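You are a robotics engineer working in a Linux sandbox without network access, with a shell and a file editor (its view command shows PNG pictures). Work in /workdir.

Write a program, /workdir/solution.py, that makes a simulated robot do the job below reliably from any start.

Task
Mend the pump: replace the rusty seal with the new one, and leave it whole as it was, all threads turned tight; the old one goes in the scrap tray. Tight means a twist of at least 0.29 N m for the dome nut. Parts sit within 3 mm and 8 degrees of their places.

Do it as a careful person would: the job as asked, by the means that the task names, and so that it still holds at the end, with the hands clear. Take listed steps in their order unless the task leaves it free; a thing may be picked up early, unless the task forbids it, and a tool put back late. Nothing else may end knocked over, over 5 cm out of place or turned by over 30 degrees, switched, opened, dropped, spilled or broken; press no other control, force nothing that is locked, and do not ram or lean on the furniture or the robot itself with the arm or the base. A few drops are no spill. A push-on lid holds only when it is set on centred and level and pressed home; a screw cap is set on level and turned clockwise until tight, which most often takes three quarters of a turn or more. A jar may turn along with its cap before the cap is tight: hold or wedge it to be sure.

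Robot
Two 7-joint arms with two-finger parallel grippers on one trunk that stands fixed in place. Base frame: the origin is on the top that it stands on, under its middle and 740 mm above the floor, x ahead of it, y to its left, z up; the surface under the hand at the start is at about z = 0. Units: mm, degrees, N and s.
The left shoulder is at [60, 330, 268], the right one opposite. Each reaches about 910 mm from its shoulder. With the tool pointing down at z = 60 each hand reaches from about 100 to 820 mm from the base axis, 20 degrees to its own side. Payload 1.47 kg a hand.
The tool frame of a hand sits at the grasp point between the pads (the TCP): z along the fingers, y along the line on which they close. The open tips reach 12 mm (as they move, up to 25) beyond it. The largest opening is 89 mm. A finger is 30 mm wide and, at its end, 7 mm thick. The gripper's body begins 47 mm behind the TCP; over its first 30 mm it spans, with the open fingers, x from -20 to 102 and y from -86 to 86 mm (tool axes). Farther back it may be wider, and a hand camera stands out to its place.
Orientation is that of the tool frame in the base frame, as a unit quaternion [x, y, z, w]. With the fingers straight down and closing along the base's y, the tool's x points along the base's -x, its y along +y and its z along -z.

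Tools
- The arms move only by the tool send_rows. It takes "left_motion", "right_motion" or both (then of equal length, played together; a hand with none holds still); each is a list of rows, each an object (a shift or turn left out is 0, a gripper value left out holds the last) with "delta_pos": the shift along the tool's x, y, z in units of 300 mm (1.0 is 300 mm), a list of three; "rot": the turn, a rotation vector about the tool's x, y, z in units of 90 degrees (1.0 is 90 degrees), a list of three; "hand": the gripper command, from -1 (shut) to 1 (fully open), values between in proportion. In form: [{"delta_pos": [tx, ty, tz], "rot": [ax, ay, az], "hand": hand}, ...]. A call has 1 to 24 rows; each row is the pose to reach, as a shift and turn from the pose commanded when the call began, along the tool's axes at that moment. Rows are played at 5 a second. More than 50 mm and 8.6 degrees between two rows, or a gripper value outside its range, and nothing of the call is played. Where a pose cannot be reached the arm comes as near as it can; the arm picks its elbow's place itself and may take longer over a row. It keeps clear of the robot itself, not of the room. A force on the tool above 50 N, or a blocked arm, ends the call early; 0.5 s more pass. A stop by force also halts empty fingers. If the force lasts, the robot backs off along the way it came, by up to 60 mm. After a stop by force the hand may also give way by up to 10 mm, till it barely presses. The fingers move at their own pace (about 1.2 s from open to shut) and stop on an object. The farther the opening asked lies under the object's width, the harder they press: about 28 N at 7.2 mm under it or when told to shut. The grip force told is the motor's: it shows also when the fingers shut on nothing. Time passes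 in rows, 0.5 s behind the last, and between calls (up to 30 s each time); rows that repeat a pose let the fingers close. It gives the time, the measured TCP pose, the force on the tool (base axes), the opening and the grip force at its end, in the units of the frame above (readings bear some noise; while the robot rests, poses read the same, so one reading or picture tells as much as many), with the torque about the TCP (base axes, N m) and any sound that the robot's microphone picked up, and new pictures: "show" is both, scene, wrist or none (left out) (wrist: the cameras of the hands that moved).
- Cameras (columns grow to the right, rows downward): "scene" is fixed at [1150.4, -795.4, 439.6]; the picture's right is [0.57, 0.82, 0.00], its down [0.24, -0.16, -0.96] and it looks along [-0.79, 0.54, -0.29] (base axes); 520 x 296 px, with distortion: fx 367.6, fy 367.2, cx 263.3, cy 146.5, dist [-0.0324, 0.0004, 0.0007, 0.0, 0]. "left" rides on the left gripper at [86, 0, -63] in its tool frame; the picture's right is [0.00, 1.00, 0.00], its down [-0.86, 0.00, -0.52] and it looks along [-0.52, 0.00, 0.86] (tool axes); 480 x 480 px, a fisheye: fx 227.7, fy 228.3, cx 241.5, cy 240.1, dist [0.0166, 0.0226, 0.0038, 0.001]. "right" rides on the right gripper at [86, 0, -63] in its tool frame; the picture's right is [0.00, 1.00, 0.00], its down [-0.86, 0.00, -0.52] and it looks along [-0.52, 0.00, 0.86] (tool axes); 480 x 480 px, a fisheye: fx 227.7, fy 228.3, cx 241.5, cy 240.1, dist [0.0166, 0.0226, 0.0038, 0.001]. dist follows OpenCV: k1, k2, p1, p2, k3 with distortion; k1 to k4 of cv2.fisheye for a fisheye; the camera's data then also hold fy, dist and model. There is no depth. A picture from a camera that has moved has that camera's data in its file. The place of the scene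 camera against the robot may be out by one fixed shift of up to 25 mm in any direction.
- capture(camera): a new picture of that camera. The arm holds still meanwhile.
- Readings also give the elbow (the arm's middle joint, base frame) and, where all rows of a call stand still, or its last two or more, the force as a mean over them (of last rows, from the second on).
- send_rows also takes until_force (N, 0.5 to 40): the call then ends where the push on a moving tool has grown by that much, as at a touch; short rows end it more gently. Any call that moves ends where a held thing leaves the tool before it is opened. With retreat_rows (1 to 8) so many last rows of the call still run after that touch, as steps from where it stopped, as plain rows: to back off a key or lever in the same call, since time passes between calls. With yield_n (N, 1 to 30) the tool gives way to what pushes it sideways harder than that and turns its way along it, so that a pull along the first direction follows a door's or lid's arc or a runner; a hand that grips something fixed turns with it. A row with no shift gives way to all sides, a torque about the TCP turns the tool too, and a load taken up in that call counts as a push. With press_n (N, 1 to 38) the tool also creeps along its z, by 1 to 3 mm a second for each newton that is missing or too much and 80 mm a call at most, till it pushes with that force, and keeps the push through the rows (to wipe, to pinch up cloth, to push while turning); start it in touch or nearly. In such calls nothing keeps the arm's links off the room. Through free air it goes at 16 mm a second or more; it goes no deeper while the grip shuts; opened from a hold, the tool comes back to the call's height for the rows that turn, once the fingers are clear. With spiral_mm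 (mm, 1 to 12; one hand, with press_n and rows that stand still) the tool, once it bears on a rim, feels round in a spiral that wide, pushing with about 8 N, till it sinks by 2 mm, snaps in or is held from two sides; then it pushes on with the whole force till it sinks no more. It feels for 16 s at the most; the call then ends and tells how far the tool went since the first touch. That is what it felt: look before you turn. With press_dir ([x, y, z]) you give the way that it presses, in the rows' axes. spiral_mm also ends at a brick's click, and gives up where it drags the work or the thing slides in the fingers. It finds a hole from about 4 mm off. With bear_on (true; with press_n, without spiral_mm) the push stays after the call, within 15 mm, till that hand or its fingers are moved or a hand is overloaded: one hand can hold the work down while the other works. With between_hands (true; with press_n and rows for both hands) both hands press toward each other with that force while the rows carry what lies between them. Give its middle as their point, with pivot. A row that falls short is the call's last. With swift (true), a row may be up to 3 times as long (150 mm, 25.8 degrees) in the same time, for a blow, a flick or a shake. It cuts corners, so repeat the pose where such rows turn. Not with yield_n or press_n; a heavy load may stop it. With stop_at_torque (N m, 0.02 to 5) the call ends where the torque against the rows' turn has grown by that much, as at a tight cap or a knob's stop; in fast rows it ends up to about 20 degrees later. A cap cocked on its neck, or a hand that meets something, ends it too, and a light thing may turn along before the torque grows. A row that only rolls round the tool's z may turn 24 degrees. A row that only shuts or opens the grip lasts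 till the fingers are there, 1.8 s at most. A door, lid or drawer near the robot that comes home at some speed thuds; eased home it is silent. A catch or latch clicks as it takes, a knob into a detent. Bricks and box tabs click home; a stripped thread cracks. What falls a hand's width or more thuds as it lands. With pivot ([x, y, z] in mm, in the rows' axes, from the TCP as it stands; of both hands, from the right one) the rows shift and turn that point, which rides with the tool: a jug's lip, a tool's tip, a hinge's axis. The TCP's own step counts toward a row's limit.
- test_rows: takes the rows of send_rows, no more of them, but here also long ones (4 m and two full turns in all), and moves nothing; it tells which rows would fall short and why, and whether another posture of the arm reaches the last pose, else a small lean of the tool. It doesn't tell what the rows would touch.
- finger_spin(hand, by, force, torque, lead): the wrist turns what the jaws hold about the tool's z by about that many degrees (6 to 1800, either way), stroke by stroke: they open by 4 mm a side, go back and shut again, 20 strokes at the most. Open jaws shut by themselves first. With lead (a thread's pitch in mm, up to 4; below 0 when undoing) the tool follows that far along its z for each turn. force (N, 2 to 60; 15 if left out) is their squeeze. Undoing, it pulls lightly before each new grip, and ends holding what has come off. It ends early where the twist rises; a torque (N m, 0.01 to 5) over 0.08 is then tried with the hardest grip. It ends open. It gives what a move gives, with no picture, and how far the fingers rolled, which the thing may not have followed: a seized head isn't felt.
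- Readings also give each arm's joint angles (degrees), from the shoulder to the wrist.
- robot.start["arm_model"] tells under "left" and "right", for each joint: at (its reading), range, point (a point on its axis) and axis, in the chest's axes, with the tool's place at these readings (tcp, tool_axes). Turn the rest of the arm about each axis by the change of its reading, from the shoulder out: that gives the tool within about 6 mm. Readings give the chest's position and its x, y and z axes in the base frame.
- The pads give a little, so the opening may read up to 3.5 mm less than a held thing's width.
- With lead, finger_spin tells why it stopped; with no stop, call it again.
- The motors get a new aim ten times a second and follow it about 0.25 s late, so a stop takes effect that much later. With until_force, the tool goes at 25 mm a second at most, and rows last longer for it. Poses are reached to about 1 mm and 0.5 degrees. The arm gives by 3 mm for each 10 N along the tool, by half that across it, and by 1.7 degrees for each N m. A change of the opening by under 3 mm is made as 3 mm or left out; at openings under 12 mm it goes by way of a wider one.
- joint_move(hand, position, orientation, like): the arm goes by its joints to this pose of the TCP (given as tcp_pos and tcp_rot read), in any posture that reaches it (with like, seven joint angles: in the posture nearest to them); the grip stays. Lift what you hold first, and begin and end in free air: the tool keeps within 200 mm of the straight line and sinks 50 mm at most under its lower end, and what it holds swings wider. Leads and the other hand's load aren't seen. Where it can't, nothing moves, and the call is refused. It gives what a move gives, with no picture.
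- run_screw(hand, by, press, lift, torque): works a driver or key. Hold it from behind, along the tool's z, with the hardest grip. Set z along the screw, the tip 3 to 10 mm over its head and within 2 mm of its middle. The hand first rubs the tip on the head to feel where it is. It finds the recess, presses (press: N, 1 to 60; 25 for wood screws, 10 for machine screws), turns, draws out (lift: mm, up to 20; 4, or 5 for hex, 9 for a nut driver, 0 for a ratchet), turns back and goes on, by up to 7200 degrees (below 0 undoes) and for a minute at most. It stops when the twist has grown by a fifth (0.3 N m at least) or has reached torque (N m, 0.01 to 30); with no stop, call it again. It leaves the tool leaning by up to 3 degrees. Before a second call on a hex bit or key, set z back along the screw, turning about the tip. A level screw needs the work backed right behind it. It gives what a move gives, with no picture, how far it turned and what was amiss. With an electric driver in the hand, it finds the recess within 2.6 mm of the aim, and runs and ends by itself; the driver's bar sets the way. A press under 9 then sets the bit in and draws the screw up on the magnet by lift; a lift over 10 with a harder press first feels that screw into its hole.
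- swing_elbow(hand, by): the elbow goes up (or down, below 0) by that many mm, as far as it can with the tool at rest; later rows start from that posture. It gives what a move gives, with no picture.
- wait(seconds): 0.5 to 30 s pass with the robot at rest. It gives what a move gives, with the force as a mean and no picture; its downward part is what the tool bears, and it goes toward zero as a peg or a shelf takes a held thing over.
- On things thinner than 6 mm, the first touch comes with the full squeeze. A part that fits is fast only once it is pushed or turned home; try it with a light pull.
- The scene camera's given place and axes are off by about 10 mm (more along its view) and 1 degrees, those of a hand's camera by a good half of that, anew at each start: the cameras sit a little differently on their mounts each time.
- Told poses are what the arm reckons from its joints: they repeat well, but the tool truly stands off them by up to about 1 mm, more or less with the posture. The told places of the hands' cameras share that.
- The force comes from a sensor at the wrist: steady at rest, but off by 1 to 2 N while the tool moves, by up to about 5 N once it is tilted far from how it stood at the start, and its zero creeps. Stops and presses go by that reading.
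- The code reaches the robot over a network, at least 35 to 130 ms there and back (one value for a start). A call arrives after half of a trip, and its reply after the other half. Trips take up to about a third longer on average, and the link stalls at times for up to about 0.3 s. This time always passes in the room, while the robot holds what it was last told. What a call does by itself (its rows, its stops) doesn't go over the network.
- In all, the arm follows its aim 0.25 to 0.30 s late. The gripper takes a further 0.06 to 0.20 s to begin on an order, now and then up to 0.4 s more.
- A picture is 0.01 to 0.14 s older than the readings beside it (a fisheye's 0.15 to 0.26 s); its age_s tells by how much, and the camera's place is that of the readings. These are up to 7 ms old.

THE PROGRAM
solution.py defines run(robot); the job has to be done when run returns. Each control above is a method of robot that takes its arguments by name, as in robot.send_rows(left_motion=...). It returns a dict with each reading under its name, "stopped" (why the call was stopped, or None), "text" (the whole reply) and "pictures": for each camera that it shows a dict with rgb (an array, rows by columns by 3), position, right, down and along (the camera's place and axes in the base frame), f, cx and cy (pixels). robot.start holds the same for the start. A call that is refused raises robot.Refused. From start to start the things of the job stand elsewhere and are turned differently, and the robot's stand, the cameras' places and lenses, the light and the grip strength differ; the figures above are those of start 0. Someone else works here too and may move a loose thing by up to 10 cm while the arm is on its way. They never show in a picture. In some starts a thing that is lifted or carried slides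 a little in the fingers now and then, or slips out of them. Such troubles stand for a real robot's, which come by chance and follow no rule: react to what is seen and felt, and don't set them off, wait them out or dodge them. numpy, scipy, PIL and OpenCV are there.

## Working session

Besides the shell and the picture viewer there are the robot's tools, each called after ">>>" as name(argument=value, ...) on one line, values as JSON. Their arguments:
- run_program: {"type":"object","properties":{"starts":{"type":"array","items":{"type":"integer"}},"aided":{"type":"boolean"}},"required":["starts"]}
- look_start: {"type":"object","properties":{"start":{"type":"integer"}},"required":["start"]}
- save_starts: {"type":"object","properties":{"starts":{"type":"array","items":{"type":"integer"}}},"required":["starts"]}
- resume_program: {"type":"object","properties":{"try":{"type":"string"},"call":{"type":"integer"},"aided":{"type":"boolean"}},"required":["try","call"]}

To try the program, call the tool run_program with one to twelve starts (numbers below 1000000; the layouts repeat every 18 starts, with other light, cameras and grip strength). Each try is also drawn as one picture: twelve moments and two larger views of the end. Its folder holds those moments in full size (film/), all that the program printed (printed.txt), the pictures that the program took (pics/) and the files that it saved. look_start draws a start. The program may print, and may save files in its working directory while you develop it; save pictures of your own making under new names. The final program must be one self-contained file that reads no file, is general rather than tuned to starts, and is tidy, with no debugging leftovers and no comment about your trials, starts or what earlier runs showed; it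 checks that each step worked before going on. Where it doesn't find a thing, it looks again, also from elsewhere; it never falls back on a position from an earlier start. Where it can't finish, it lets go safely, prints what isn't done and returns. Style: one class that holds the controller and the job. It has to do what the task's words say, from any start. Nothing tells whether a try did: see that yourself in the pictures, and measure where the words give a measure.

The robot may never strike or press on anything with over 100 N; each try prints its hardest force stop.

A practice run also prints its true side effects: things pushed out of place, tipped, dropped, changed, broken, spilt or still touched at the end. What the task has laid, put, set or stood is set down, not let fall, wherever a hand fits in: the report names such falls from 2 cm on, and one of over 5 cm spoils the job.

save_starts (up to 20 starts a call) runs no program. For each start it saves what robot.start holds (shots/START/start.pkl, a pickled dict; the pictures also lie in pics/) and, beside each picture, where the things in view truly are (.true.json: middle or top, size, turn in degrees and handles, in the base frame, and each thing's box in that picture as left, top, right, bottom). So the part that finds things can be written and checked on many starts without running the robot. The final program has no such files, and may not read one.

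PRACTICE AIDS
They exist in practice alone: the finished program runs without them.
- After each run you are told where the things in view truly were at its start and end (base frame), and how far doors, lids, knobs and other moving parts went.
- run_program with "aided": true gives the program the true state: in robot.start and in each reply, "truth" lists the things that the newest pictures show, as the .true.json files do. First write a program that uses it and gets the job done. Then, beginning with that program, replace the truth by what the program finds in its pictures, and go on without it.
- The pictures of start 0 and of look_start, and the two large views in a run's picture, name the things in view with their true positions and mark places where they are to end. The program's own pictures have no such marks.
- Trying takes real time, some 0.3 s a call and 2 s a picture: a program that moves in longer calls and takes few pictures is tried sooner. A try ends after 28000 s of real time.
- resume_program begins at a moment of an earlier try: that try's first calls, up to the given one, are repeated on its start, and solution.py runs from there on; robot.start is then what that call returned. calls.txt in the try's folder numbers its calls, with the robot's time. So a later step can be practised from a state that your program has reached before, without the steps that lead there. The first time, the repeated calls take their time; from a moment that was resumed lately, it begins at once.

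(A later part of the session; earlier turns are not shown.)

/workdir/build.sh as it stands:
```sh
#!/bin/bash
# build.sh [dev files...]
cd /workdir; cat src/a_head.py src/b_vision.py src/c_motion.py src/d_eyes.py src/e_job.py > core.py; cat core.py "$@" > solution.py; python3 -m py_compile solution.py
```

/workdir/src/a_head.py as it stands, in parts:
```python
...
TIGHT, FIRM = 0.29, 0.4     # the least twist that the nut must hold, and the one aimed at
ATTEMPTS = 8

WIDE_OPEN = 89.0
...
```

```bash
cd /workdir && cat src/d_eyes.py
```

```text
    # ---------------------------------------------------------------- looking

    def look_from(self, xy, yaw, z=0.0):
        shoulder = SHOULDER[self.hand]
        xy = shoulder + (xy - shoulder) * min(REACH / distance(xy, shoulder), 1)
        self.travel(xy, yaw, z, opening=None if self.holding else WIDE_OPEN)
        self.shift(0.0, settle=1)
        picture = self.robot.capture(camera=self.hand)["pictures"][self.hand]
        return make_view(picture, *self.camera.get(self.hand, ()))

    def look_round_pump(self):
        middle = self.middle_yaw(self.axis)
        return [self.look_from(self.axis, middle + turn, z)
                for turn, z in ((135, 230), (45, 280), (-45, 230), (-135, 280))]

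    def look_over_bench(self):
        return [self.look_from(xy, self.easy_yaw(xy), 330) for xy in LOOKOUTS]

    def find_pump(self, views):
        """Roughly where the pump's axis is, or None."""
        points = self.bench + FLANGE_TOP * UP
        scores = [cv2.dilate(flange_score(view, points, CELL), ring(0, 12)) for view in views]
        score = blur(np.sort(scores, axis=0)[-2], 3)
        return points[peak(score)][:2] if score.max() > 0.08 else None

    def pump_height(self, points, axis=None):
        """The height of the whole pump at these points."""
        offset = points[..., :2] - (self.axis if axis is None else axis)
        radius = np.linalg.norm(offset, axis=-1)
        out, side = offset @ direction(self.pump_yaw), abs(offset @ direction(self.pump_yaw + 90))
        return np.select([radius < 11, radius < 29, radius < 56, (out > 0) & (out < 70) & (side < 25),
                          np.maximum(abs(out), side) < 76], [162.0, 142.0, 101.0, 78.0, PLATE_TOP], 0.0)

    def hidden(self, view, points, axis=None):
        """Whether the pump stands between the camera and these points, which are of one height."""
        return np.any([self.pump_height(toward(view.origin, points, z), axis) > z
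                       for z in (45, 77, 100, 124, 141, 160) if z > points[..., 2].max() + 5], axis=0)

    def colours(self, view, points):
        """What the view shows of these points; NaN where they are hidden or seen too flat."""
        colour = sample(view, points)
        colour[self.hidden(view, points) | (distance(points, view.origin) > 1.7 * view.origin[2])] = np.nan
        return colour

    def calibrate(self):
        """Fits the camera's mount and the pump's pose to the flange's holes and the plate's bolts."""
        self.camera.pop(self.hand, None)
        views = self.look_round_pump()
        points = grid(at(self.axis, FLANGE_TOP), 100, 1.0)
        near = distance(points, self.axis) < 35
        middles = [points[peak(np.where(near, flange_score(view, points, 1.0), -np.inf))][:2] for view in views]
        if self.pump_yaw is None:
            self.pump_yaw = self.find_pump_yaw(views, middles)
        marks = []
        for view, middle in zip(views, middles):
            for corner in range(45, 360, 90):
                for radius, z, size, window in ((HOLE_RADIUS, FLANGE_TOP, -2.5, 4), (BOLT_RADIUS, BOLT_TOP, 5, 10)):
                    point = at(middle + radius * direction(self.pump_yaw + corner), z)
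                    pixel, contrast = find_mark(view, point, size, window)
                    if contrast > 0.08 and not self.hidden(view, point, middle):
                        marks.append((view, corner, radius, z, pixel))

        def errors(guess):
            mount, axis, yaw = guess[:6], guess[6:8], guess[8]
            pixels = [project(remount(view, mount), at(axis + radius * direction(yaw + corner), z)) - pixel
                      for view, corner, radius, z, pixel in marks]
            return np.r_[np.ravel(pixels), mount / [20, 20, 20, 2, 2, 2]]

        fit = least_squares(errors, np.r_[np.zeros(6), np.mean(middles, 0), self.pump_yaw],
                            loss="soft_l1", f_scale=0.5)
        if np.sum(np.hypot(*fit.fun[:-6].reshape(-1, 2).T) < 1.2) < 10:
            raise Setback("the pump's bolts and holes are not to be made out")
        if self.first_survey is None:
            self.axis, self.pump_yaw = fit.x[6:8], fit.x[8]
        views = [remount(view, fit.x[:6]) for view in views]
        self.camera[self.hand] = fit.x[:6], self.white_point(views)
        return [make_view(view.picture, *self.camera[self.hand]) for view in views]

    def find_pump_yaw(self, views, middles):
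        """The flange's holes lie on the plate's diagonals, the blue terminal box between two of them."""
        def around(radius, z, angles):
            return np.array([sample(view, np.c_[middle + radius * direction(angles), np.full(len(angles), z)][None])[0]
                             for view, middle in zip(views, middles)])

        grey = np.nan_to_num(around(HOLE_RADIUS, FLANGE_TOP, np.arange(-10, 370)).mean(-1))
        dips = (np.minimum(grey[:, 4:-16], grey[:, 16:-4]) - grey[:, 10:-10]).clip(0, 0.5)
        sides = np.argmax(dips.reshape(-1, 90).sum(0)) + np.arange(45, 360, 90)
        return float(sides[np.argmin(np.nan_to_num(warmth(around(63, 78, sides))).sum(0))] % 360)

    def white_point(self, views):
        """From the pump's white disc, trimmed so that the bench has its usual hue."""
        def typical(inner, outer, z):
            points = grid(at(self.axis, z), outer, CELL)
            within = ring(inner, outer) > 0
            return median_seen(np.vstack([self.colours(view, points)[within] for view in views]))

        white = typical(34, 42, 100)
        white -= white.mean()
        red, green, blue = np.exp(typical(110, 160, 0) - white)
        return white + [0, np.log(green / (blue + WOOD_HUE * (red - blue))), 0]

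    def get_bearings(self):
        """Finds the pump, calibrates the right camera on it and maps the bench."""
        self.axis = self.find_pump([make_view(self.robot.start["pictures"][hand]) for hand in SHOULDER])
        self.use("right")
        if self.axis is None or self.pump_yaw is not None:
            self.axis = self.pump_yaw = None
            self.axis = self.find_pump(self.look_over_bench() + [self.look_from(WORKSPACE[:2], self.yaw)])
        if self.axis is None:
            raise Setback("the pump is not in sight")
        views = self.calibrate() + self.look_over_bench()
        self.map_bench(views)
        seal = self.spot(NEW_SEAL, views)
        if seal is not None:
            self.lies_at[NEW_SEAL] = seal[:2]
            self.relief[(distance(self.bench, seal) < 38) & (self.relief == CLUTTER_TOP)] = 0
        self.first_survey = views

    def map_bench(self, views):
        """Sorts the bench into bare wood, the spares board, the tray, the leaflet and other clutter."""
        layers = np.array([self.colours(view, self.bench) for view in views])
        colour, warm = mean_seen(layers), np.fmax.reduce(warmth(layers))
        light = colour[..., 1] - np.median(colour[warm > 0.4][:, 1])
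        # what stands off the bench looks different from each side
        detail = [grey - blur(np.nan_to_num(grey), 5) / np.maximum(blur(np.isfinite(grey), 5), 0.01)
                  for grey in layers[..., 1]]
        raised = blur(np.nan_to_num(np.fmax.reduce(detail) - np.fmin.reduce(detail)), 2) > 0.35
        wood = (warm > 0.24) & (abs(hue(colour) - WOOD_HUE) < 0.15) & (light + warm > 0.1)
        clutter = without_slivers(~without_slivers(wood, 6) | raised, 6)
        white = closed(without_slivers((warm < 0.2) & (light > -0.3), 10), 60)
        pump = self.pump_height(self.bench)
        relief = np.maximum(CLUTTER_TOP * clutter, np.minimum(2 * depth_inside(white), 270))
        relief[depth_inside(pump == 0) < 8] = 0
        board, self.tray = self.find_board(views), self.find_tray(views)
        if board is not None:
            relief[self.beyond(board) < 0] = BOARD_TOP
        if self.tray is not None:
            relief[self.beyond(self.tray) < -14] = TRAY_FLOOR
        for post, radius in ((np.zeros(2), 50), (SHOULDER["left"], 85), (SHOULDER["right"], 85)):
            relief[distance(self.bench, post) < radius] = 300
        self.relief = np.float32(np.where(pump > 0, pump, relief))

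    def beyond(self, box):
        """How far each place on the bench lies outside a box."""
        offset = self.bench[..., :2] - box.middle
        return np.maximum(*(abs(offset @ direction(box.yaw + 90 * k)) - box.size[k] / 2 for k in (0, 1)))

    def find_box(self, mask, least, most):
        """The rectangle round the largest patch of the mask, if its area is as expected."""
        _, labels, stats, _ = cv2.connectedComponentsWithStats(np.uint8(mask))
        areas = stats[1:, cv2.CC_STAT_AREA] * CELL ** 2
        if not len(areas) or not least < areas.max() < most:
            return None
        middle, size, yaw = cv2.minAreaRect(np.float32(self.bench[labels == 1 + areas.argmax()][:, :2]))
        return Box(np.array(middle), size, yaw)

    def find_board(self, views):
        colour = mean_seen([self.colours(view, self.bench + BOARD_TOP * UP) for view in views])
        pale = (warmth(colour) > 0.15) & (warmth(colour) < 0.55) & (hue(colour) > WOOD_HUE + 0.035)
        pale &= colour[..., 1] > np.median(colour[warmth(colour) > 0.35][:, 1])
        return self.find_box(without_slivers(blur(pale, 1.5) > 0.5, 14), 12000, 36000)

    def find_tray(self, views):
        colour = median_seen([self.colours(view, self.bench + TRAY_RIM * UP) for view in views])
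        red = (warmth(colour) > 0.4) & (hue(colour) < 0.25)
        return self.find_box(closed(without_slivers(red, 4), 20), 6000, 26000)

    def spot(self, part, views, near=None, before=None):
        """The middle of the best blob of the part's colour and size, or None.

        With before, views from the same poses, only what has changed since then counts."""
        radius = part.width / 2
        area = self.bench if near is None else grid(at(near, 0), 170, CELL)
        best, found = 0.22, None
        for level in (0, PLATE_TOP, FLANGE_TOP + 3) if before else (0, PLATE_TOP):
            points = area + (level + part.height / 2) * UP
            total, count = 0.0, 0.0
            for view, earlier in zip(views, before or views):
                colour = self.colours(view, points)
                like = likeness(part, colour)
                if part in (OLD_SEAL, NEW_SEAL):
                    like = np.maximum(like, 0.65 * carbon(colour))
                if before:
                    like = like * changed(colour, self.colours(earlier, points))
                share = mean_over(np.isfinite(like), ring(0, 0.9 * radius))
                like = np.nan_to_num(like)
                inside = mean_over(like, ring(0, 0.9 * radius)) / np.maximum(share, 0.5)
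                beside = cv2.dilate(blur(like, 2), ring(radius + 16, radius + 19))
                total, count = total + (share > 0.5) * (inside - beside), count + (share > 0.5)
            ground = self.pump_height(points)
            possible = ground > 90 if level > 90 else (ground < 90) & (self.height_at(points) < 100)
            for other, xy in self.lies_at.items():
                possible &= (other is part) | (distance(points, xy) > other.width / 2)
            if part is NUT and not before:
                possible &= ground == 0
            score = blur(np.where(possible, total / (count + 0.7), 0), 1)
            if near is not None:
                score *= ramp(distance(points, near), 300, 30)
            if score.max() > best:
                best, found = score.max(), points[peak(score)]
        return found

    def fit_pose(self, part, views, rough):
        """Matches a model of the part, standing and lying; returns its middle and its own up, or None."""
        floors = [FLANGE_TOP + 3] if rough[2] > FLANGE_TOP else [0, PLATE_TOP]
        poses = [(floor + resting_height(part, tilt), Rotation.from_euler("ZY", (yaw, tilt), degrees=True).as_matrix())
                 for floor in floors for tilt in part.tilts
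                 for yaw in range(0, 360 if tilt % 180 else 60 if part is NUT else 10, 10)]
        centre = rough
        for reach in (22, 6):
            plane, around = grid(centre, part.width / 2 + reach + 35, FINE), grid(at(centre, 0), reach, FINE)
            seen = [appearance(part, self.colours(view, plane)) for view in views]
            bolts = np.min([distance(around, self.axis + BOLT_RADIUS * direction(self.pump_yaw + corner))
                            for corner in range(45, 360, 90)], axis=0) < 10
            fits = []
            for z, axes in poses:
                places = np.array([around + (z + rise) * UP for rise in (-2, 0, 2, 4)])
                score = np.where(bolts, -np.inf, 0.0)
                for view, layers in zip(views, seen):
                    model = render(part, at(centre, z), axes, view.origin, centre[2])
                    match = sum(cv2.filter2D(layers[..., k], -1, model[..., k] / np.linalg.norm(model[..., k]))
                                for k in (0, 1))
                    cells = np.rint((toward(view.origin, places, centre[2]) - plane[0, 0]) / FINE)
                    cells = cells.astype(int).clip(0, len(plane) - 1)
                    score = score + match[cells[..., 0], cells[..., 1]] / len(views)
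                fits.append((score.max(), places[peak(score)], axes[:, 2]))
            score, centre, up = max(fits, key=lambda fit: fit[0])
        return (centre, up) if score > 0.1 * part.width else None

    def close_up(self, part, xy):
        """Looks at a place from two sides, with the arm that suits it."""
        self.use("right" if distance(xy, SHOULDER["right"]) > 315 else "left")
        if self.hand not in self.camera:
            self.calibrate()
        yaw = self.grasps(part, at(xy, part.height / 2), UP, range(-100, 101, 10), (0.0, -15.0))[0].yaw
        return [self.look_from(xy, yaw + turn) for turn in (-45, 45)]

    def clues(self, part):
        """Yields places where the part seems to be, each with two close views of it."""
        xy = self.lies_at.pop(part, self.axis)
        if distance(xy, self.axis) > 100:
            views = self.close_up(part, xy)
            rough = self.spot(part, views, near=xy)
            if rough is not None:
                yield rough, views if distance(rough, xy) < 30 else self.close_up(part, rough[:2])
            if part is IMPELLER:
                # on its rim it only mirrors the bench, and is known by its shape alone
                yield at(xy, part.width / 2), views
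        self.use("right")
        survey = self.look_round_pump() + self.look_over_bench()
        for before in (self.first_survey, None):
            rough = self.spot(part, survey, before=before)
            if rough is not None:
                yield rough, self.close_up(part, rough[:2])

    def locate(self, part):
        """The part's middle and its own up."""
        for rough, views in self.clues(part):
            pose = self.fit_pose(part, views, rough)
            if pose is not None:
                self.lies_at[part] = pose[0][:2]
                return pose
        raise Setback(f"the {part.name} is not in sight")

    # ---------------------------------------------------------------- planning

    def height_at(self, points, layer=None):
        layer = self.relief if layer is None else layer
        cells = np.clip(np.rint((points[..., :2] - self.bench[0, 0, :2]) / CELL).astype(int), 0, len(layer) - 1)
        return layer[cells[..., 0], cells[..., 1]]

    def surroundings(self, part):
        """The relief with the other loose parts on it."""
        relief = self.relief.copy()
        for other, xy in self.lies_at.items():
            if other is not part:
                relief[(distance(self.bench, xy) < other.width / 2 + 3) & (relief < CLUTTER_TOP)] = CLUTTER_TOP
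        return relief

    def room(self, part):
        """For each place: how much more room there is than the right hand needs to turn about the part."""
        relief = self.surroundings(part)
        level = depth_inside(relief == 0) + depth_inside(relief == BOARD_TOP)
        return np.min([level - part.opening / 2 - 12, depth_inside(relief < 60) - 135,
                       REACH - distance(self.bench, SHOULDER["right"])], axis=0)

    def free_spot(self, part):
        """A roomy place on the bare bench, near the pump and well away from the bench's edge."""
        stretch = distance(self.bench, SHOULDER[self.hand])
        handy = (stretch < REACH - 50) & (self.relief == 0) & (distance(self.bench, SHOULDER["right"]) > 330)
        inland = depth_inside(~without_slivers(self.relief == CLUTTER_TOP, 60))
        room = np.minimum(self.room(part), 60 - part.opening / 2)
        score = (np.minimum(5 * room - 40, 0.6 * room) + 0.3 * np.minimum(inland, 150)
                 - 0.04 * distance(self.bench, self.axis) - 0.08 * np.maximum(stretch - 560, 0))
        return self.bench[peak(np.where(handy, score, -np.inf))][:2]

    def grasps(self, part, centre, up, turns, leans):
        """Places, yaws and leans for the hand; first those that keep it clearest of its surroundings."""
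        relief = blur(cv2.dilate(self.surroundings(part), ring(0, 2)), 1.5)
        shape, floor = hand_shape(part), max(centre[2] - part.height / 2, 0)

        def cost(aside, yaw, lean):
            axes = tool_axes(yaw, lean)
            points = tips_at(centre[:2] + aside * direction(yaw), floor + 2, lean) + shape @ axes.T
            overlap = np.maximum(self.height_at(points, relief) - points[:, 2], 0).sum()
            wrist = centre - (330 if lean < 0 else 90) * axes[:, 2]
            stretch = max(distance(wrist, SHOULDER[self.hand]) - REACH, 0)
            shallow = (FINGER_HALF + np.sign(lean) * aside) * abs(np.sin(np.radians(lean)))
            askew = abs(np.sin(np.radians(2 * (yaw - heading(up))))) * (abs(up[2]) < 0.5)
            tried = sum(distance(xy, centre) < 20 and abs(wrap(yaw - failed, 180)) < 25 for xy, failed in self.misses)
            return (overlap + 5 * stretch + 60 * tried + 20 * askew + 3 * shallow + 0.3 * abs(aside)
                    + 0.02 * abs(yaw - self.easy_yaw(centre)))

        ranked = sorted(min((cost(aside, yaw, lean), aside, yaw, lean) for aside in (0, -5, 5, -10, 10))
                        for yaw in self.middle_yaw(centre) + np.array(turns) for lean in leans)
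        return [Grasp(centre + at(aside * direction(yaw), 0), yaw, lean, cost) for cost, aside, yaw, lean in ranked]

    def best_grasp(self, part, centre, up=UP, turns=range(-150, 151, 10), leans=(0.0, -8.0, -15.0, BACK_LEAN, 35.0)):
        """The best of the grasps that the arm can reach; the cost is infinite if there is none."""
        floor = max(centre[2] - part.height / 2, 0)
        grasps = self.grasps(part, centre, up, turns, leans)
        for grasp in grasps[:25]:
            if self.reachable(tips_at(grasp.place, floor, grasp.lean), grasp.yaw, grasp.lean):
                return grasp
        return grasps[0]._replace(cost=np.inf)
```

```bash
cd /workdir && cp solution.py old/solution_run042_logged.py && python - <<'E'
import re
p='src/a_head.py'; s=open(p).read()
s=s.replace("ATTEMPTS = 8\n","ABSENT = -3.5               # a part's top is felt lower than this only if it is not on the shaft\nATTEMPTS = 14\n")
open(p,'w').write(s)
p='src/e_job.py'; s=open(p).read()
print(re.findall(r".*[<>] -4\b.*",s))
s=re.sub(r"([<>]) -4:",r"\1 ABSENT:",s)
open(p,'w').write(s)
E
grep -n "ABSENT" src/*.py; ./build.sh; python -c "import solution; print('ok')"; wc -l solution.py; tail -8 solution.py; grep -n "pickle\|open(\|truth\|Spy" solution.py
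```

```text
['        if proud > -4:', '        if self.feel_height(part) > -4:', '        if self.feel_height(part) < -4:', '        if proud < -4:']
src/a_head.py:41:ABSENT = -3.5               # a part's top is felt lower than this only if it is not on the shaft
src/e_job.py:294:        if proud > ABSENT:
src/e_job.py:308:        if self.feel_height(part) > ABSENT:
src/e_job.py:334:        if self.feel_height(part) < ABSENT:
src/e_job.py:355:        if proud < ABSENT:
ok
1273 solution.py
        if not self.persist(self.let_go):
            self.jaws(WIDE_OPEN)
        self.persist(self.rest)
        print("Not done: " + ", ".join(step[0] for step in steps) if steps else "The pump is mended.")


def run(robot):
    PumpRepair(robot).run()
```

>>> run_program(starts=[39,42,47,51,52,53,54,56,59,63,64,67], aided=false)

```text
start 39: the program ran to its end; ended at 1651 s after 742 calls; force stops 0; side effects: none; picture: runs/043_start39/film.png
truly, at the start (base frame, mm): new seal middle [366.0, 30.0, 21.0], turned -177.0 degrees; impeller middle [389.0, -247.0, 133.0], turned 135.0 degrees; dome nut middle [389.0, -247.0, 152.0], turned 135.0 degrees; rusty seal middle [389.0, -247.0, 115.0], turned 135.0 degrees; scrap tray top [537.0, -481.0, 4.0], turned 135.0 degrees; spares board middle [294.0, -24.0, 6.0], turned 138.0 degrees; coolant pump middle [389.0, -247.0, 76.0], turned 135.0 degrees; leaflet middle [334.0, -604.0, 133.0], turned 123.0 degrees
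truly, at the end (base frame, mm): new seal middle [366.0, 30.0, 21.0], turned -177.0 degrees; impeller middle [389.0, -248.0, 133.0], turned 139.0 degrees; dome nut middle [554.0, -309.0, 9.0], turned 10.0 degrees; rusty seal middle [389.0, -248.0, 115.0], turned 138.0 degrees; scrap tray top [537.0, -481.0, 4.0], turned 135.0 degrees; scrap tray middle [537.0, -481.0, 14.0], turned 135.0 degrees; pump spanner middle [627.0, -379.0, 25.0], turned 140.0 degrees; coolant pump middle [389.0, -248.0, 76.0], turned 135.0 degrees; leaflet middle [292.0, -632.0, 133.0], turned 113.0 degrees; spanner rest middle [620.0, -366.0, 11.0], turned 133.0 degrees
Setback: stopped in row 8 (right hand): the held thing left the tool; the commanded pose is now the measured one
Setback: the fingers came down on something at the dome nut
Setback: the jaws shut to 0 mm, not on the dome nut
Setback: the jaws shut to 0 mm, not on the dome nut
Setback: the dome nut is not in sight
Setback: the dome nut is not in sight
Setback: the dome nut is not in sight
Setback: the dome nut is not in sight
Setback: the jaws shut to 0 mm, not on the dome nut
Setback: the dome nut is not in sight
Setback: the dome nut is not in sight
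Setback: the dome nut is not in sight
Setback: the jaws shut to 0 mm, not on the dome nut
Setback: the jaws shut to 0 mm, not on the dome nut
Not done: take off the dome nut, take off the impeller, scrap the rusty seal, fit the new seal, fit the impeller, screw the dome nut tight

start 42: the program ran to its end; ended at 1094 s after 540 calls; force stops 0; side effects: none; picture: runs/043_start42/film.png
truly, at the start (base frame, mm): new seal middle [351.0, -122.0, 9.0], turned -168.0 degrees; impeller middle [389.0, -247.0, 133.0], turned 135.0 degrees; dome nut middle [389.0, -247.0, 152.0], turned 135.0 degrees; rusty seal middle [389.0, -247.0, 115.0], turned 135.0 degrees; scrap tray top [537.0, -481.0, 4.0], turned 135.0 degrees; leaflet middle [319.0, -596.0, 133.0], turned 144.0 degrees; coolant pump middle [389.0, -247.0, 76.0], turned 135.0 degrees; scrap tray middle [537.0, -481.0, 14.0], turned 135.0 degrees
truly, at the end (base frame, mm): new seal middle [389.0, -247.0, 115.0], turned 111.0 degrees; impeller middle [389.0, -247.0, 133.0], turned 135.0 degrees; dome nut middle [389.0, -247.0, 152.0], turned 75.0 degrees; rusty seal middle [537.0, -482.0, 13.0], turned 136.0 degrees; scrap tray top [538.0, -481.0, 4.0], turned 135.0 degrees; leaflet middle [319.0, -596.0, 133.0], turned 144.0 degrees; scrap tray middle [538.0, -481.0, 14.0], turned 135.0 degrees; coolant pump middle [389.0, -247.0, 76.0], turned 135.0 degrees; pump spanner middle [649.0, -256.0, 25.0], turned 131.0 degrees; spanner rest middle [649.0, -256.0, 11.0], turned 131.0 degrees
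The pump is mended.

start 47: the program ran to its end; ended at 1241 s after 587 calls; force stops 0; side effects: none; picture: runs/043_start47/film.png
truly, at the start (base frame, mm): new seal middle [374.0, -104.0, 9.0], turned 35.0 degrees; impeller middle [389.0, -247.0, 133.0], turned 135.0 degrees; dome nut middle [389.0, -247.0, 152.0], turned 135.0 degrees; rusty seal middle [389.0, -247.0, 115.0], turned 135.0 degrees; scrap tray top [537.0, -481.0, 4.0], turned 135.0 degrees; coolant pump middle [389.0, -247.0, 76.0], turned 135.0 degrees; leaflet middle [318.0, -593.0, 133.0], turned 146.0 degrees; spares board middle [198.0, -85.0, 6.0], turned 135.0 degrees; pump spanner middle [573.0, -264.0, 25.0], turned 136.0 degrees; scrap tray middle [537.0, -481.0, 14.0], turned 135.0 degrees; spanner rest middle [573.0, -264.0, 11.0], turned 136.0 degrees
truly, at the end (base frame, mm): new seal middle [389.0, -247.0, 115.0], turned 68.0 degrees; impeller middle [389.0, -247.0, 133.0], turned 134.0 degrees; dome nut middle [389.0, -247.0, 152.0], turned 97.0 degrees; rusty seal middle [538.0, -481.0, 13.0], turned 136.0 degrees; scrap tray top [538.0, -481.0, 4.0], turned 135.0 degrees; leaflet middle [318.0, -593.0, 133.0], turned 146.0 degrees; scrap tray middle [538.0, -481.0, 14.0], turned 135.0 degrees; coolant pump middle [389.0, -247.0, 76.0], turned 135.0 degrees; pump spanner middle [573.0, -264.0, 25.0], turned 136.0 degrees; spanner rest middle [573.0, -264.0, 11.0], turned 136.0 degrees
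Setback: the jaws shut to 0 mm, not on the new seal
The pump is mended.

start 51: the program ran to its end; ended at 1169 s after 563 calls; force stops 0; side effects: none; picture: runs/043_start51/film.png
truly, at the start (base frame, mm): new seal middle [345.0, -41.0, 9.0], turned -152.0 degrees; impeller middle [389.0, -247.0, 133.0], turned 135.0 degrees; dome nut middle [389.0, -247.0, 152.0], turned 135.0 degrees; rusty seal middle [389.0, -247.0, 115.0], turned 135.0 degrees; scrap tray top [537.0, -481.0, 4.0], turned 135.0 degrees; coolant pump middle [389.0, -247.0, 76.0], turned 135.0 degrees; leaflet middle [377.0, -641.0, 133.0], turned 140.0 degrees; spares board middle [198.0, -85.0, 6.0], turned 135.0 degrees; scrap tray middle [537.0, -481.0, 14.0], turned 135.0 degrees; pump spanner middle [608.0, -296.0, 25.0], turned 134.0 degrees; spanner rest middle [608.0, -296.0, 11.0], turned 134.0 degrees
truly, at the end (base frame, mm): new seal middle [389.0, -247.0, 115.0], turned -141.0 degrees; impeller middle [389.0, -247.0, 133.0], turned 132.0 degrees; dome nut middle [389.0, -247.0, 152.0], turned 50.0 degrees; rusty seal middle [538.0, -482.0, 13.0], turned 135.0 degrees; scrap tray top [538.0, -481.0, 4.0], turned 135.0 degrees; leaflet middle [377.0, -641.0, 133.0], turned 140.0 degrees; scrap tray middle [538.0, -481.0, 14.0], turned 135.0 degrees; coolant pump middle [389.0, -247.0, 76.0], turned 135.0 degrees; pump spanner middle [608.0, -296.0, 25.0], turned 134.0 degrees; spanner rest middle [608.0, -296.0, 11.0], turned 134.0 degrees
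The pump is mended.

start 52: the program ran to its end; ended at 1369 s after 624 calls; force stops 0; side effects: none; picture: runs/043_start52/film.png
truly, at the start (base frame, mm): new seal middle [326.0, -35.0, 9.0], turned -175.0 degrees; impeller middle [389.0, -247.0, 133.0], turned 135.0 degrees; dome nut middle [389.0, -247.0, 152.0], turned 135.0 degrees; rusty seal middle [389.0, -247.0, 115.0], turned 135.0 degrees; scrap tray top [537.0, -481.0, 4.0], turned 135.0 degrees; leaflet middle [320.0, -619.0, 133.0], turned 152.0 degrees; coolant pump middle [389.0, -247.0, 76.0], turned 135.0 degrees
truly, at the end (base frame, mm): new seal middle [389.0, -247.0, 115.0], turned 167.0 degrees; impeller middle [389.0, -247.0, 133.0], turned 136.0 degrees; dome nut middle [389.0, -247.0, 152.0], turned 69.0 degrees; rusty seal middle [538.0, -481.0, 13.0], turned 135.0 degrees; scrap tray top [538.0, -481.0, 4.0], turned 135.0 degrees; leaflet middle [320.0, -619.0, 133.0], turned 152.0 degrees; scrap tray middle [538.0, -481.0, 14.0], turned 135.0 degrees; coolant pump middle [389.0, -247.0, 76.0], turned 135.0 degrees; pump spanner middle [646.0, -321.0, 25.0], turned 98.0 degrees; spanner rest middle [646.0, -321.0, 11.0], turned 98.0 degrees
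Setback: the jaws shut to 0 mm, not on the impeller
The pump is mended.

start 53: the program ran to its end; ended at 1190 s after 583 calls; force stops 0; side effects: none; picture: runs/043_start53/film.png
truly, at the start (base frame, mm): new seal middle [223.0, 26.0, 21.0], turned -165.0 degrees; impeller middle [389.0, -247.0, 133.0], turned 135.0 degrees; dome nut middle [389.0, -247.0, 152.0], turned 135.0 degrees; rusty seal middle [389.0, -247.0, 115.0], turned 135.0 degrees; scrap tray top [537.0, -481.0, 4.0], turned 135.0 degrees; leaflet middle [359.0, -631.0, 133.0], turned 139.0 degrees; scrap tray middle [537.0, -481.0, 14.0], turned 135.0 degrees; spares board middle [216.0, -29.0, 6.0], turned 115.0 degrees; coolant pump middle [389.0, -247.0, 76.0], turned 135.0 degrees
truly, at the end (base frame, mm): new seal middle [389.0, -248.0, 115.0], turned -172.0 degrees; impeller middle [389.0, -247.0, 133.0], turned 135.0 degrees; dome nut middle [389.0, -248.0, 152.0], turned 69.0 degrees; rusty seal middle [537.0, -482.0, 13.0], turned 135.0 degrees; scrap tray top [538.0, -481.0, 4.0], turned 135.0 degrees; leaflet middle [359.0, -631.0, 133.0], turned 139.0 degrees; scrap tray middle [538.0, -481.0, 14.0], turned 135.0 degrees; coolant pump middle [389.0, -248.0, 76.0], turned 135.0 degrees; pump spanner middle [648.0, -317.0, 25.0], turned 164.0 degrees; spanner rest middle [648.0, -317.0, 11.0], turned 164.0 degrees
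The pump is mended.

start 54: the program ran to its end; ended at 1285 s after 615 calls; force stops 0; side effects: none; picture: runs/043_start54/film.png
truly, at the start (base frame, mm): new seal middle [390.0, -75.0, 9.0], turned -23.0 degrees; impeller middle [389.0, -247.0, 133.0], turned 135.0 degrees; dome nut middle [389.0, -247.0, 152.0], turned 135.0 degrees; rusty seal middle [389.0, -247.0, 115.0], turned 135.0 degrees; scrap tray top [537.0, -481.0, 4.0], turned 135.0 degrees; leaflet middle [340.0, -646.0, 133.0], turned 136.0 degrees; scrap tray middle [537.0, -481.0, 14.0], turned 135.0 degrees; coolant pump middle [389.0, -247.0, 76.0], turned 135.0 degrees
truly, at the end (base frame, mm): new seal middle [389.0, -247.0, 115.0], turned -4.0 degrees; impeller middle [389.0, -247.0, 133.0], turned 134.0 degrees; dome nut middle [389.0, -247.0, 152.0], turned 78.0 degrees; rusty seal middle [538.0, -481.0, 13.0], turned 135.0 degrees; scrap tray top [538.0, -481.0, 4.0], turned 135.0 degrees; scrap tray middle [538.0, -481.0, 14.0], turned 135.0 degrees; leaflet middle [340.0, -646.0, 133.0], turned 136.0 degrees; coolant pump middle [389.0, -247.0, 76.0], turned 135.0 degrees; pump spanner middle [665.0, -340.0, 25.0], turned 166.0 degrees; spanner rest middle [665.0, -340.0, 11.0], turned 166.0 degrees
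The pump is mended.

start 56: the program ran to its end; ended at 1673 s after 817 calls; force stops 1, the hardest at 50 N; side effects: none; picture: runs/043_start56/film.png
truly, at the start (base frame, mm): new seal middle [186.0, -186.0, 21.0], turned 50.0 degrees; impeller middle [389.0, -247.0, 133.0], turned 135.0 degrees; dome nut middle [389.0, -247.0, 152.0], turned 135.0 degrees; rusty seal middle [389.0, -247.0, 115.0], turned 135.0 degrees; scrap tray top [537.0, -481.0, 4.0], turned 135.0 degrees; leaflet middle [300.0, -663.0, 133.0], turned 136.0 degrees; scrap tray middle [537.0, -481.0, 14.0], turned 135.0 degrees; coolant pump middle [389.0, -247.0, 76.0], turned 135.0 degrees; spares board middle [171.0, -170.0, 6.0], turned 139.0 degrees
truly, at the end (base frame, mm): new seal middle [389.0, -248.0, 115.0], turned 53.0 degrees; impeller middle [389.0, -248.0, 133.0], turned 134.0 degrees; dome nut middle [389.0, -248.0, 152.0], turned 162.0 degrees; rusty seal middle [538.0, -482.0, 13.0], turned 135.0 degrees; scrap tray top [538.0, -481.0, 4.0], turned 135.0 degrees; scrap tray middle [538.0, -481.0, 14.0], turned 135.0 degrees; coolant pump middle [389.0, -248.0, 76.0], turned 135.0 degrees; leaflet middle [300.0, -663.0, 133.0], turned 136.0 degrees; pump spanner middle [575.0, -218.0, 25.0], turned 118.0 degrees; spanner rest middle [575.0, -218.0, 11.0], turned 118.0 degrees
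Setback: stopped in row 7 (left hand): the held thing left the tool; the commanded pose is now the measured one
Setback: stopped in row 2 (right hand): the force on the tool passed its limit at 50 N (the readings are from after the stop); the commanded pose is now the measured one
Setback: stopped in row 16 (right hand): the held thing left the tool; the commanded pose is now the measured one
Setback: stopped in row 16 (right hand): the held thing left the tool; the commanded pose is now the measured one
The pump is mended.

start 59: the program ran to its end; ended at 1514 s after 795 calls; force stops 0; side effects: none; picture: runs/043_start59/film.png
truly, at the start (base frame, mm): new seal middle [171.0, -171.0, 9.0], turned 151.0 degrees; impeller middle [389.0, -247.0, 133.0], turned 135.0 degrees; dome nut middle [389.0, -247.0, 152.0], turned 135.0 degrees; rusty seal middle [389.0, -247.0, 115.0], turned 135.0 degrees; scrap tray top [537.0, -481.0, 4.0], turned 135.0 degrees; coolant pump middle [389.0, -247.0, 76.0], turned 135.0 degrees; spares board middle [204.0, -60.0, 6.0], turned 104.0 degrees; leaflet middle [361.0, -630.0, 133.0], turned 144.0 degrees
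truly, at the end (base frame, mm): new seal middle [389.0, -247.0, 115.0], turned 124.0 degrees; impeller middle [389.0, -247.0, 133.0], turned 133.0 degrees; dome nut middle [389.0, -247.0, 152.0], turned 101.0 degrees; rusty seal middle [537.0, -479.0, 13.0], turned 58.0 degrees; scrap tray top [537.0, -479.0, 4.0], turned 135.0 degrees; leaflet middle [361.0, -630.0, 133.0], turned 144.0 degrees; scrap tray middle [537.0, -479.0, 14.0], turned 135.0 degrees; coolant pump middle [389.0, -247.0, 76.0], turned 135.0 degrees; pump spanner middle [640.0, -322.0, 25.0], turned 170.0 degrees; spanner rest middle [640.0, -322.0, 11.0], turned 170.0 degrees
Setback: stopped in row 14 (right hand): the held thing left the tool; the commanded pose is now the measured one
Setback: stopped in row 6 (right hand): the held thing left the tool; the commanded pose is now the measured one
Setback: the fingers came down on something at the rusty seal
The pump is mended.

start 63: the program ran to its end; ended at 1227 s after 598 calls; force stops 0; side effects: none; picture: runs/043_start63/film.png
truly, at the start (base frame, mm): new seal middle [284.0, 77.0, 21.0], turned -75.0 degrees; impeller middle [389.0, -247.0, 133.0], turned 135.0 degrees; dome nut middle [389.0, -247.0, 152.0], turned 135.0 degrees; rusty seal middle [389.0, -247.0, 115.0], turned 135.0 degrees; scrap tray top [537.0, -481.0, 4.0], turned 135.0 degrees; leaflet middle [321.0, -676.0, 133.0], turned 141.0 degrees; scrap tray middle [537.0, -481.0, 14.0], turned 135.0 degrees; coolant pump middle [389.0, -247.0, 76.0], turned 135.0 degrees; spares board middle [260.0, 10.0, 6.0], turned 113.0 degrees; pump spanner middle [627.0, -333.0, 25.0], turned 145.0 degrees
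truly, at the end (base frame, mm): new seal middle [390.0, -247.0, 115.0], turned -80.0 degrees; impeller middle [389.0, -247.0, 133.0], turned 134.0 degrees; dome nut middle [389.0, -247.0, 152.0], turned 94.0 degrees; rusty seal middle [537.0, -482.0, 13.0], turned 135.0 degrees; scrap tray top [538.0, -481.0, 4.0], turned 135.0 degrees; scrap tray middle [538.0, -481.0, 14.0], turned 135.0 degrees; coolant pump middle [389.0, -247.0, 76.0], turned 135.0 degrees; pump spanner middle [627.0, -333.0, 25.0], turned 145.0 degrees; leaflet middle [321.0, -676.0, 133.0], turned 141.0 degrees; spanner rest middle [627.0, -333.0, 11.0], turned 145.0 degrees
The pump is mended.

start 64: the program ran to its end; ended at 3658 s after 1779 calls; force stops 0; side effects: none; picture: runs/043_start64/film.png
truly, at the start (base frame, mm): new seal middle [230.0, -191.0, 9.0], turned -110.0 degrees; impeller middle [389.0, -247.0, 133.0], turned 135.0 degrees; dome nut middle [389.0, -247.0, 152.0], turned 135.0 degrees; rusty seal middle [389.0, -247.0, 115.0], turned 135.0 degrees; scrap tray top [537.0, -481.0, 4.0], turned 135.0 degrees; leaflet middle [294.0, -578.0, 133.0], turned 114.0 degrees; coolant pump middle [389.0, -247.0, 76.0], turned 135.0 degrees; scrap tray middle [537.0, -481.0, 14.0], turned 135.0 degrees
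truly, at the end (base frame, mm): new seal middle [389.0, -247.0, 115.0], turned 10.0 degrees; impeller middle [324.0, -41.0, 28.0], turned -103.0 degrees; dome nut middle [273.0, 27.0, 10.0], turned -21.0 degrees; rusty seal middle [536.0, -480.0, 13.0], turned 135.0 degrees; scrap tray top [538.0, -481.0, 4.0], turned 135.0 degrees; scrap tray middle [538.0, -481.0, 14.0], turned 135.0 degrees; leaflet middle [284.0, -585.0, 133.0], turned 116.0 degrees; pump spanner middle [633.0, -375.0, 25.0], turned 125.0 degrees; coolant pump middle [389.0, -247.0, 76.0], turned 135.0 degrees; spanner rest middle [633.0, -375.0, 11.0], turned 125.0 degrees
Setback: stopped in row 9 (right hand): the arm was blocked (forearm on something outside); the commanded pose is now the measured one
Setback: could not stand the impeller in a clear place
Setback: could not stand the impeller in a clear place
Setback: stopped in row 5 (right hand): the arm was blocked; the commanded pose is now the measured one
Setback: stopped in row 5 (right hand): the arm was blocked (forearm on something outside); the commanded pose is now the measured one
Setback: stopped in row 5 (right hand): the arm was blocked (forearm on something outside); the commanded pose is now the measured one
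Setback: stopped in row 4 (right hand): the arm was blocked (forearm on something outside); the commanded pose is now the measured one
Setback: stopped in row 4 (right hand): the arm was blocked (forearm on something outside); the commanded pose is now the measured one
Setback: stopped in row 9 (right hand): the arm was blocked (forearm on something outside); the commanded pose is now the measured one
Setback: stopped in row 9 (right hand): the arm was blocked (forearm on something outside); the commanded pose is now the measured one
Setback: could not stand the impeller in a clear place
Setback: could not stand the impeller in a clear place
Setback: the impeller is not in sight
Setback: the impeller is not in sight
Not done: fit the impeller, screw the dome nut tight

start 67: the program ran to its end; ended at 1205 s after 620 calls; force stops 0; side effects: none; picture: runs/043_start67/film.png
truly, at the start (base frame, mm): new seal middle [361.0, -50.0, 9.0], turned -6.0 degrees; impeller middle [354.0, -212.0, 133.0], turned 135.0 degrees; dome nut middle [354.0, -212.0, 152.0], turned 135.0 degrees; rusty seal middle [354.0, -212.0, 115.0], turned 135.0 degrees; scrap tray top [502.0, -445.0, 4.0], turned 135.0 degrees; leaflet middle [308.0, -615.0, 133.0], turned 123.0 degrees; coolant pump middle [354.0, -212.0, 76.0], turned 135.0 degrees; spares board middle [163.0, -49.0, 6.0], turned 135.0 degrees
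truly, at the end (base frame, mm): new seal middle [354.0, -212.0, 115.0], turned 15.0 degrees; impeller middle [354.0, -212.0, 133.0], turned 134.0 degrees; dome nut middle [354.0, -212.0, 152.0], turned 107.0 degrees; rusty seal middle [502.0, -447.0, 13.0], turned 111.0 degrees; scrap tray top [502.0, -445.0, 4.0], turned 135.0 degrees; scrap tray middle [502.0, -445.0, 14.0], turned 135.0 degrees; leaflet middle [308.0, -615.0, 133.0], turned 123.0 degrees; pump spanner middle [542.0, -316.0, 25.0], turned 122.0 degrees; spanner rest middle [542.0, -316.0, 11.0], turned 122.0 degrees; coolant pump middle [354.0, -212.0, 76.0], turned 135.0 degrees
The pump is mended.
```

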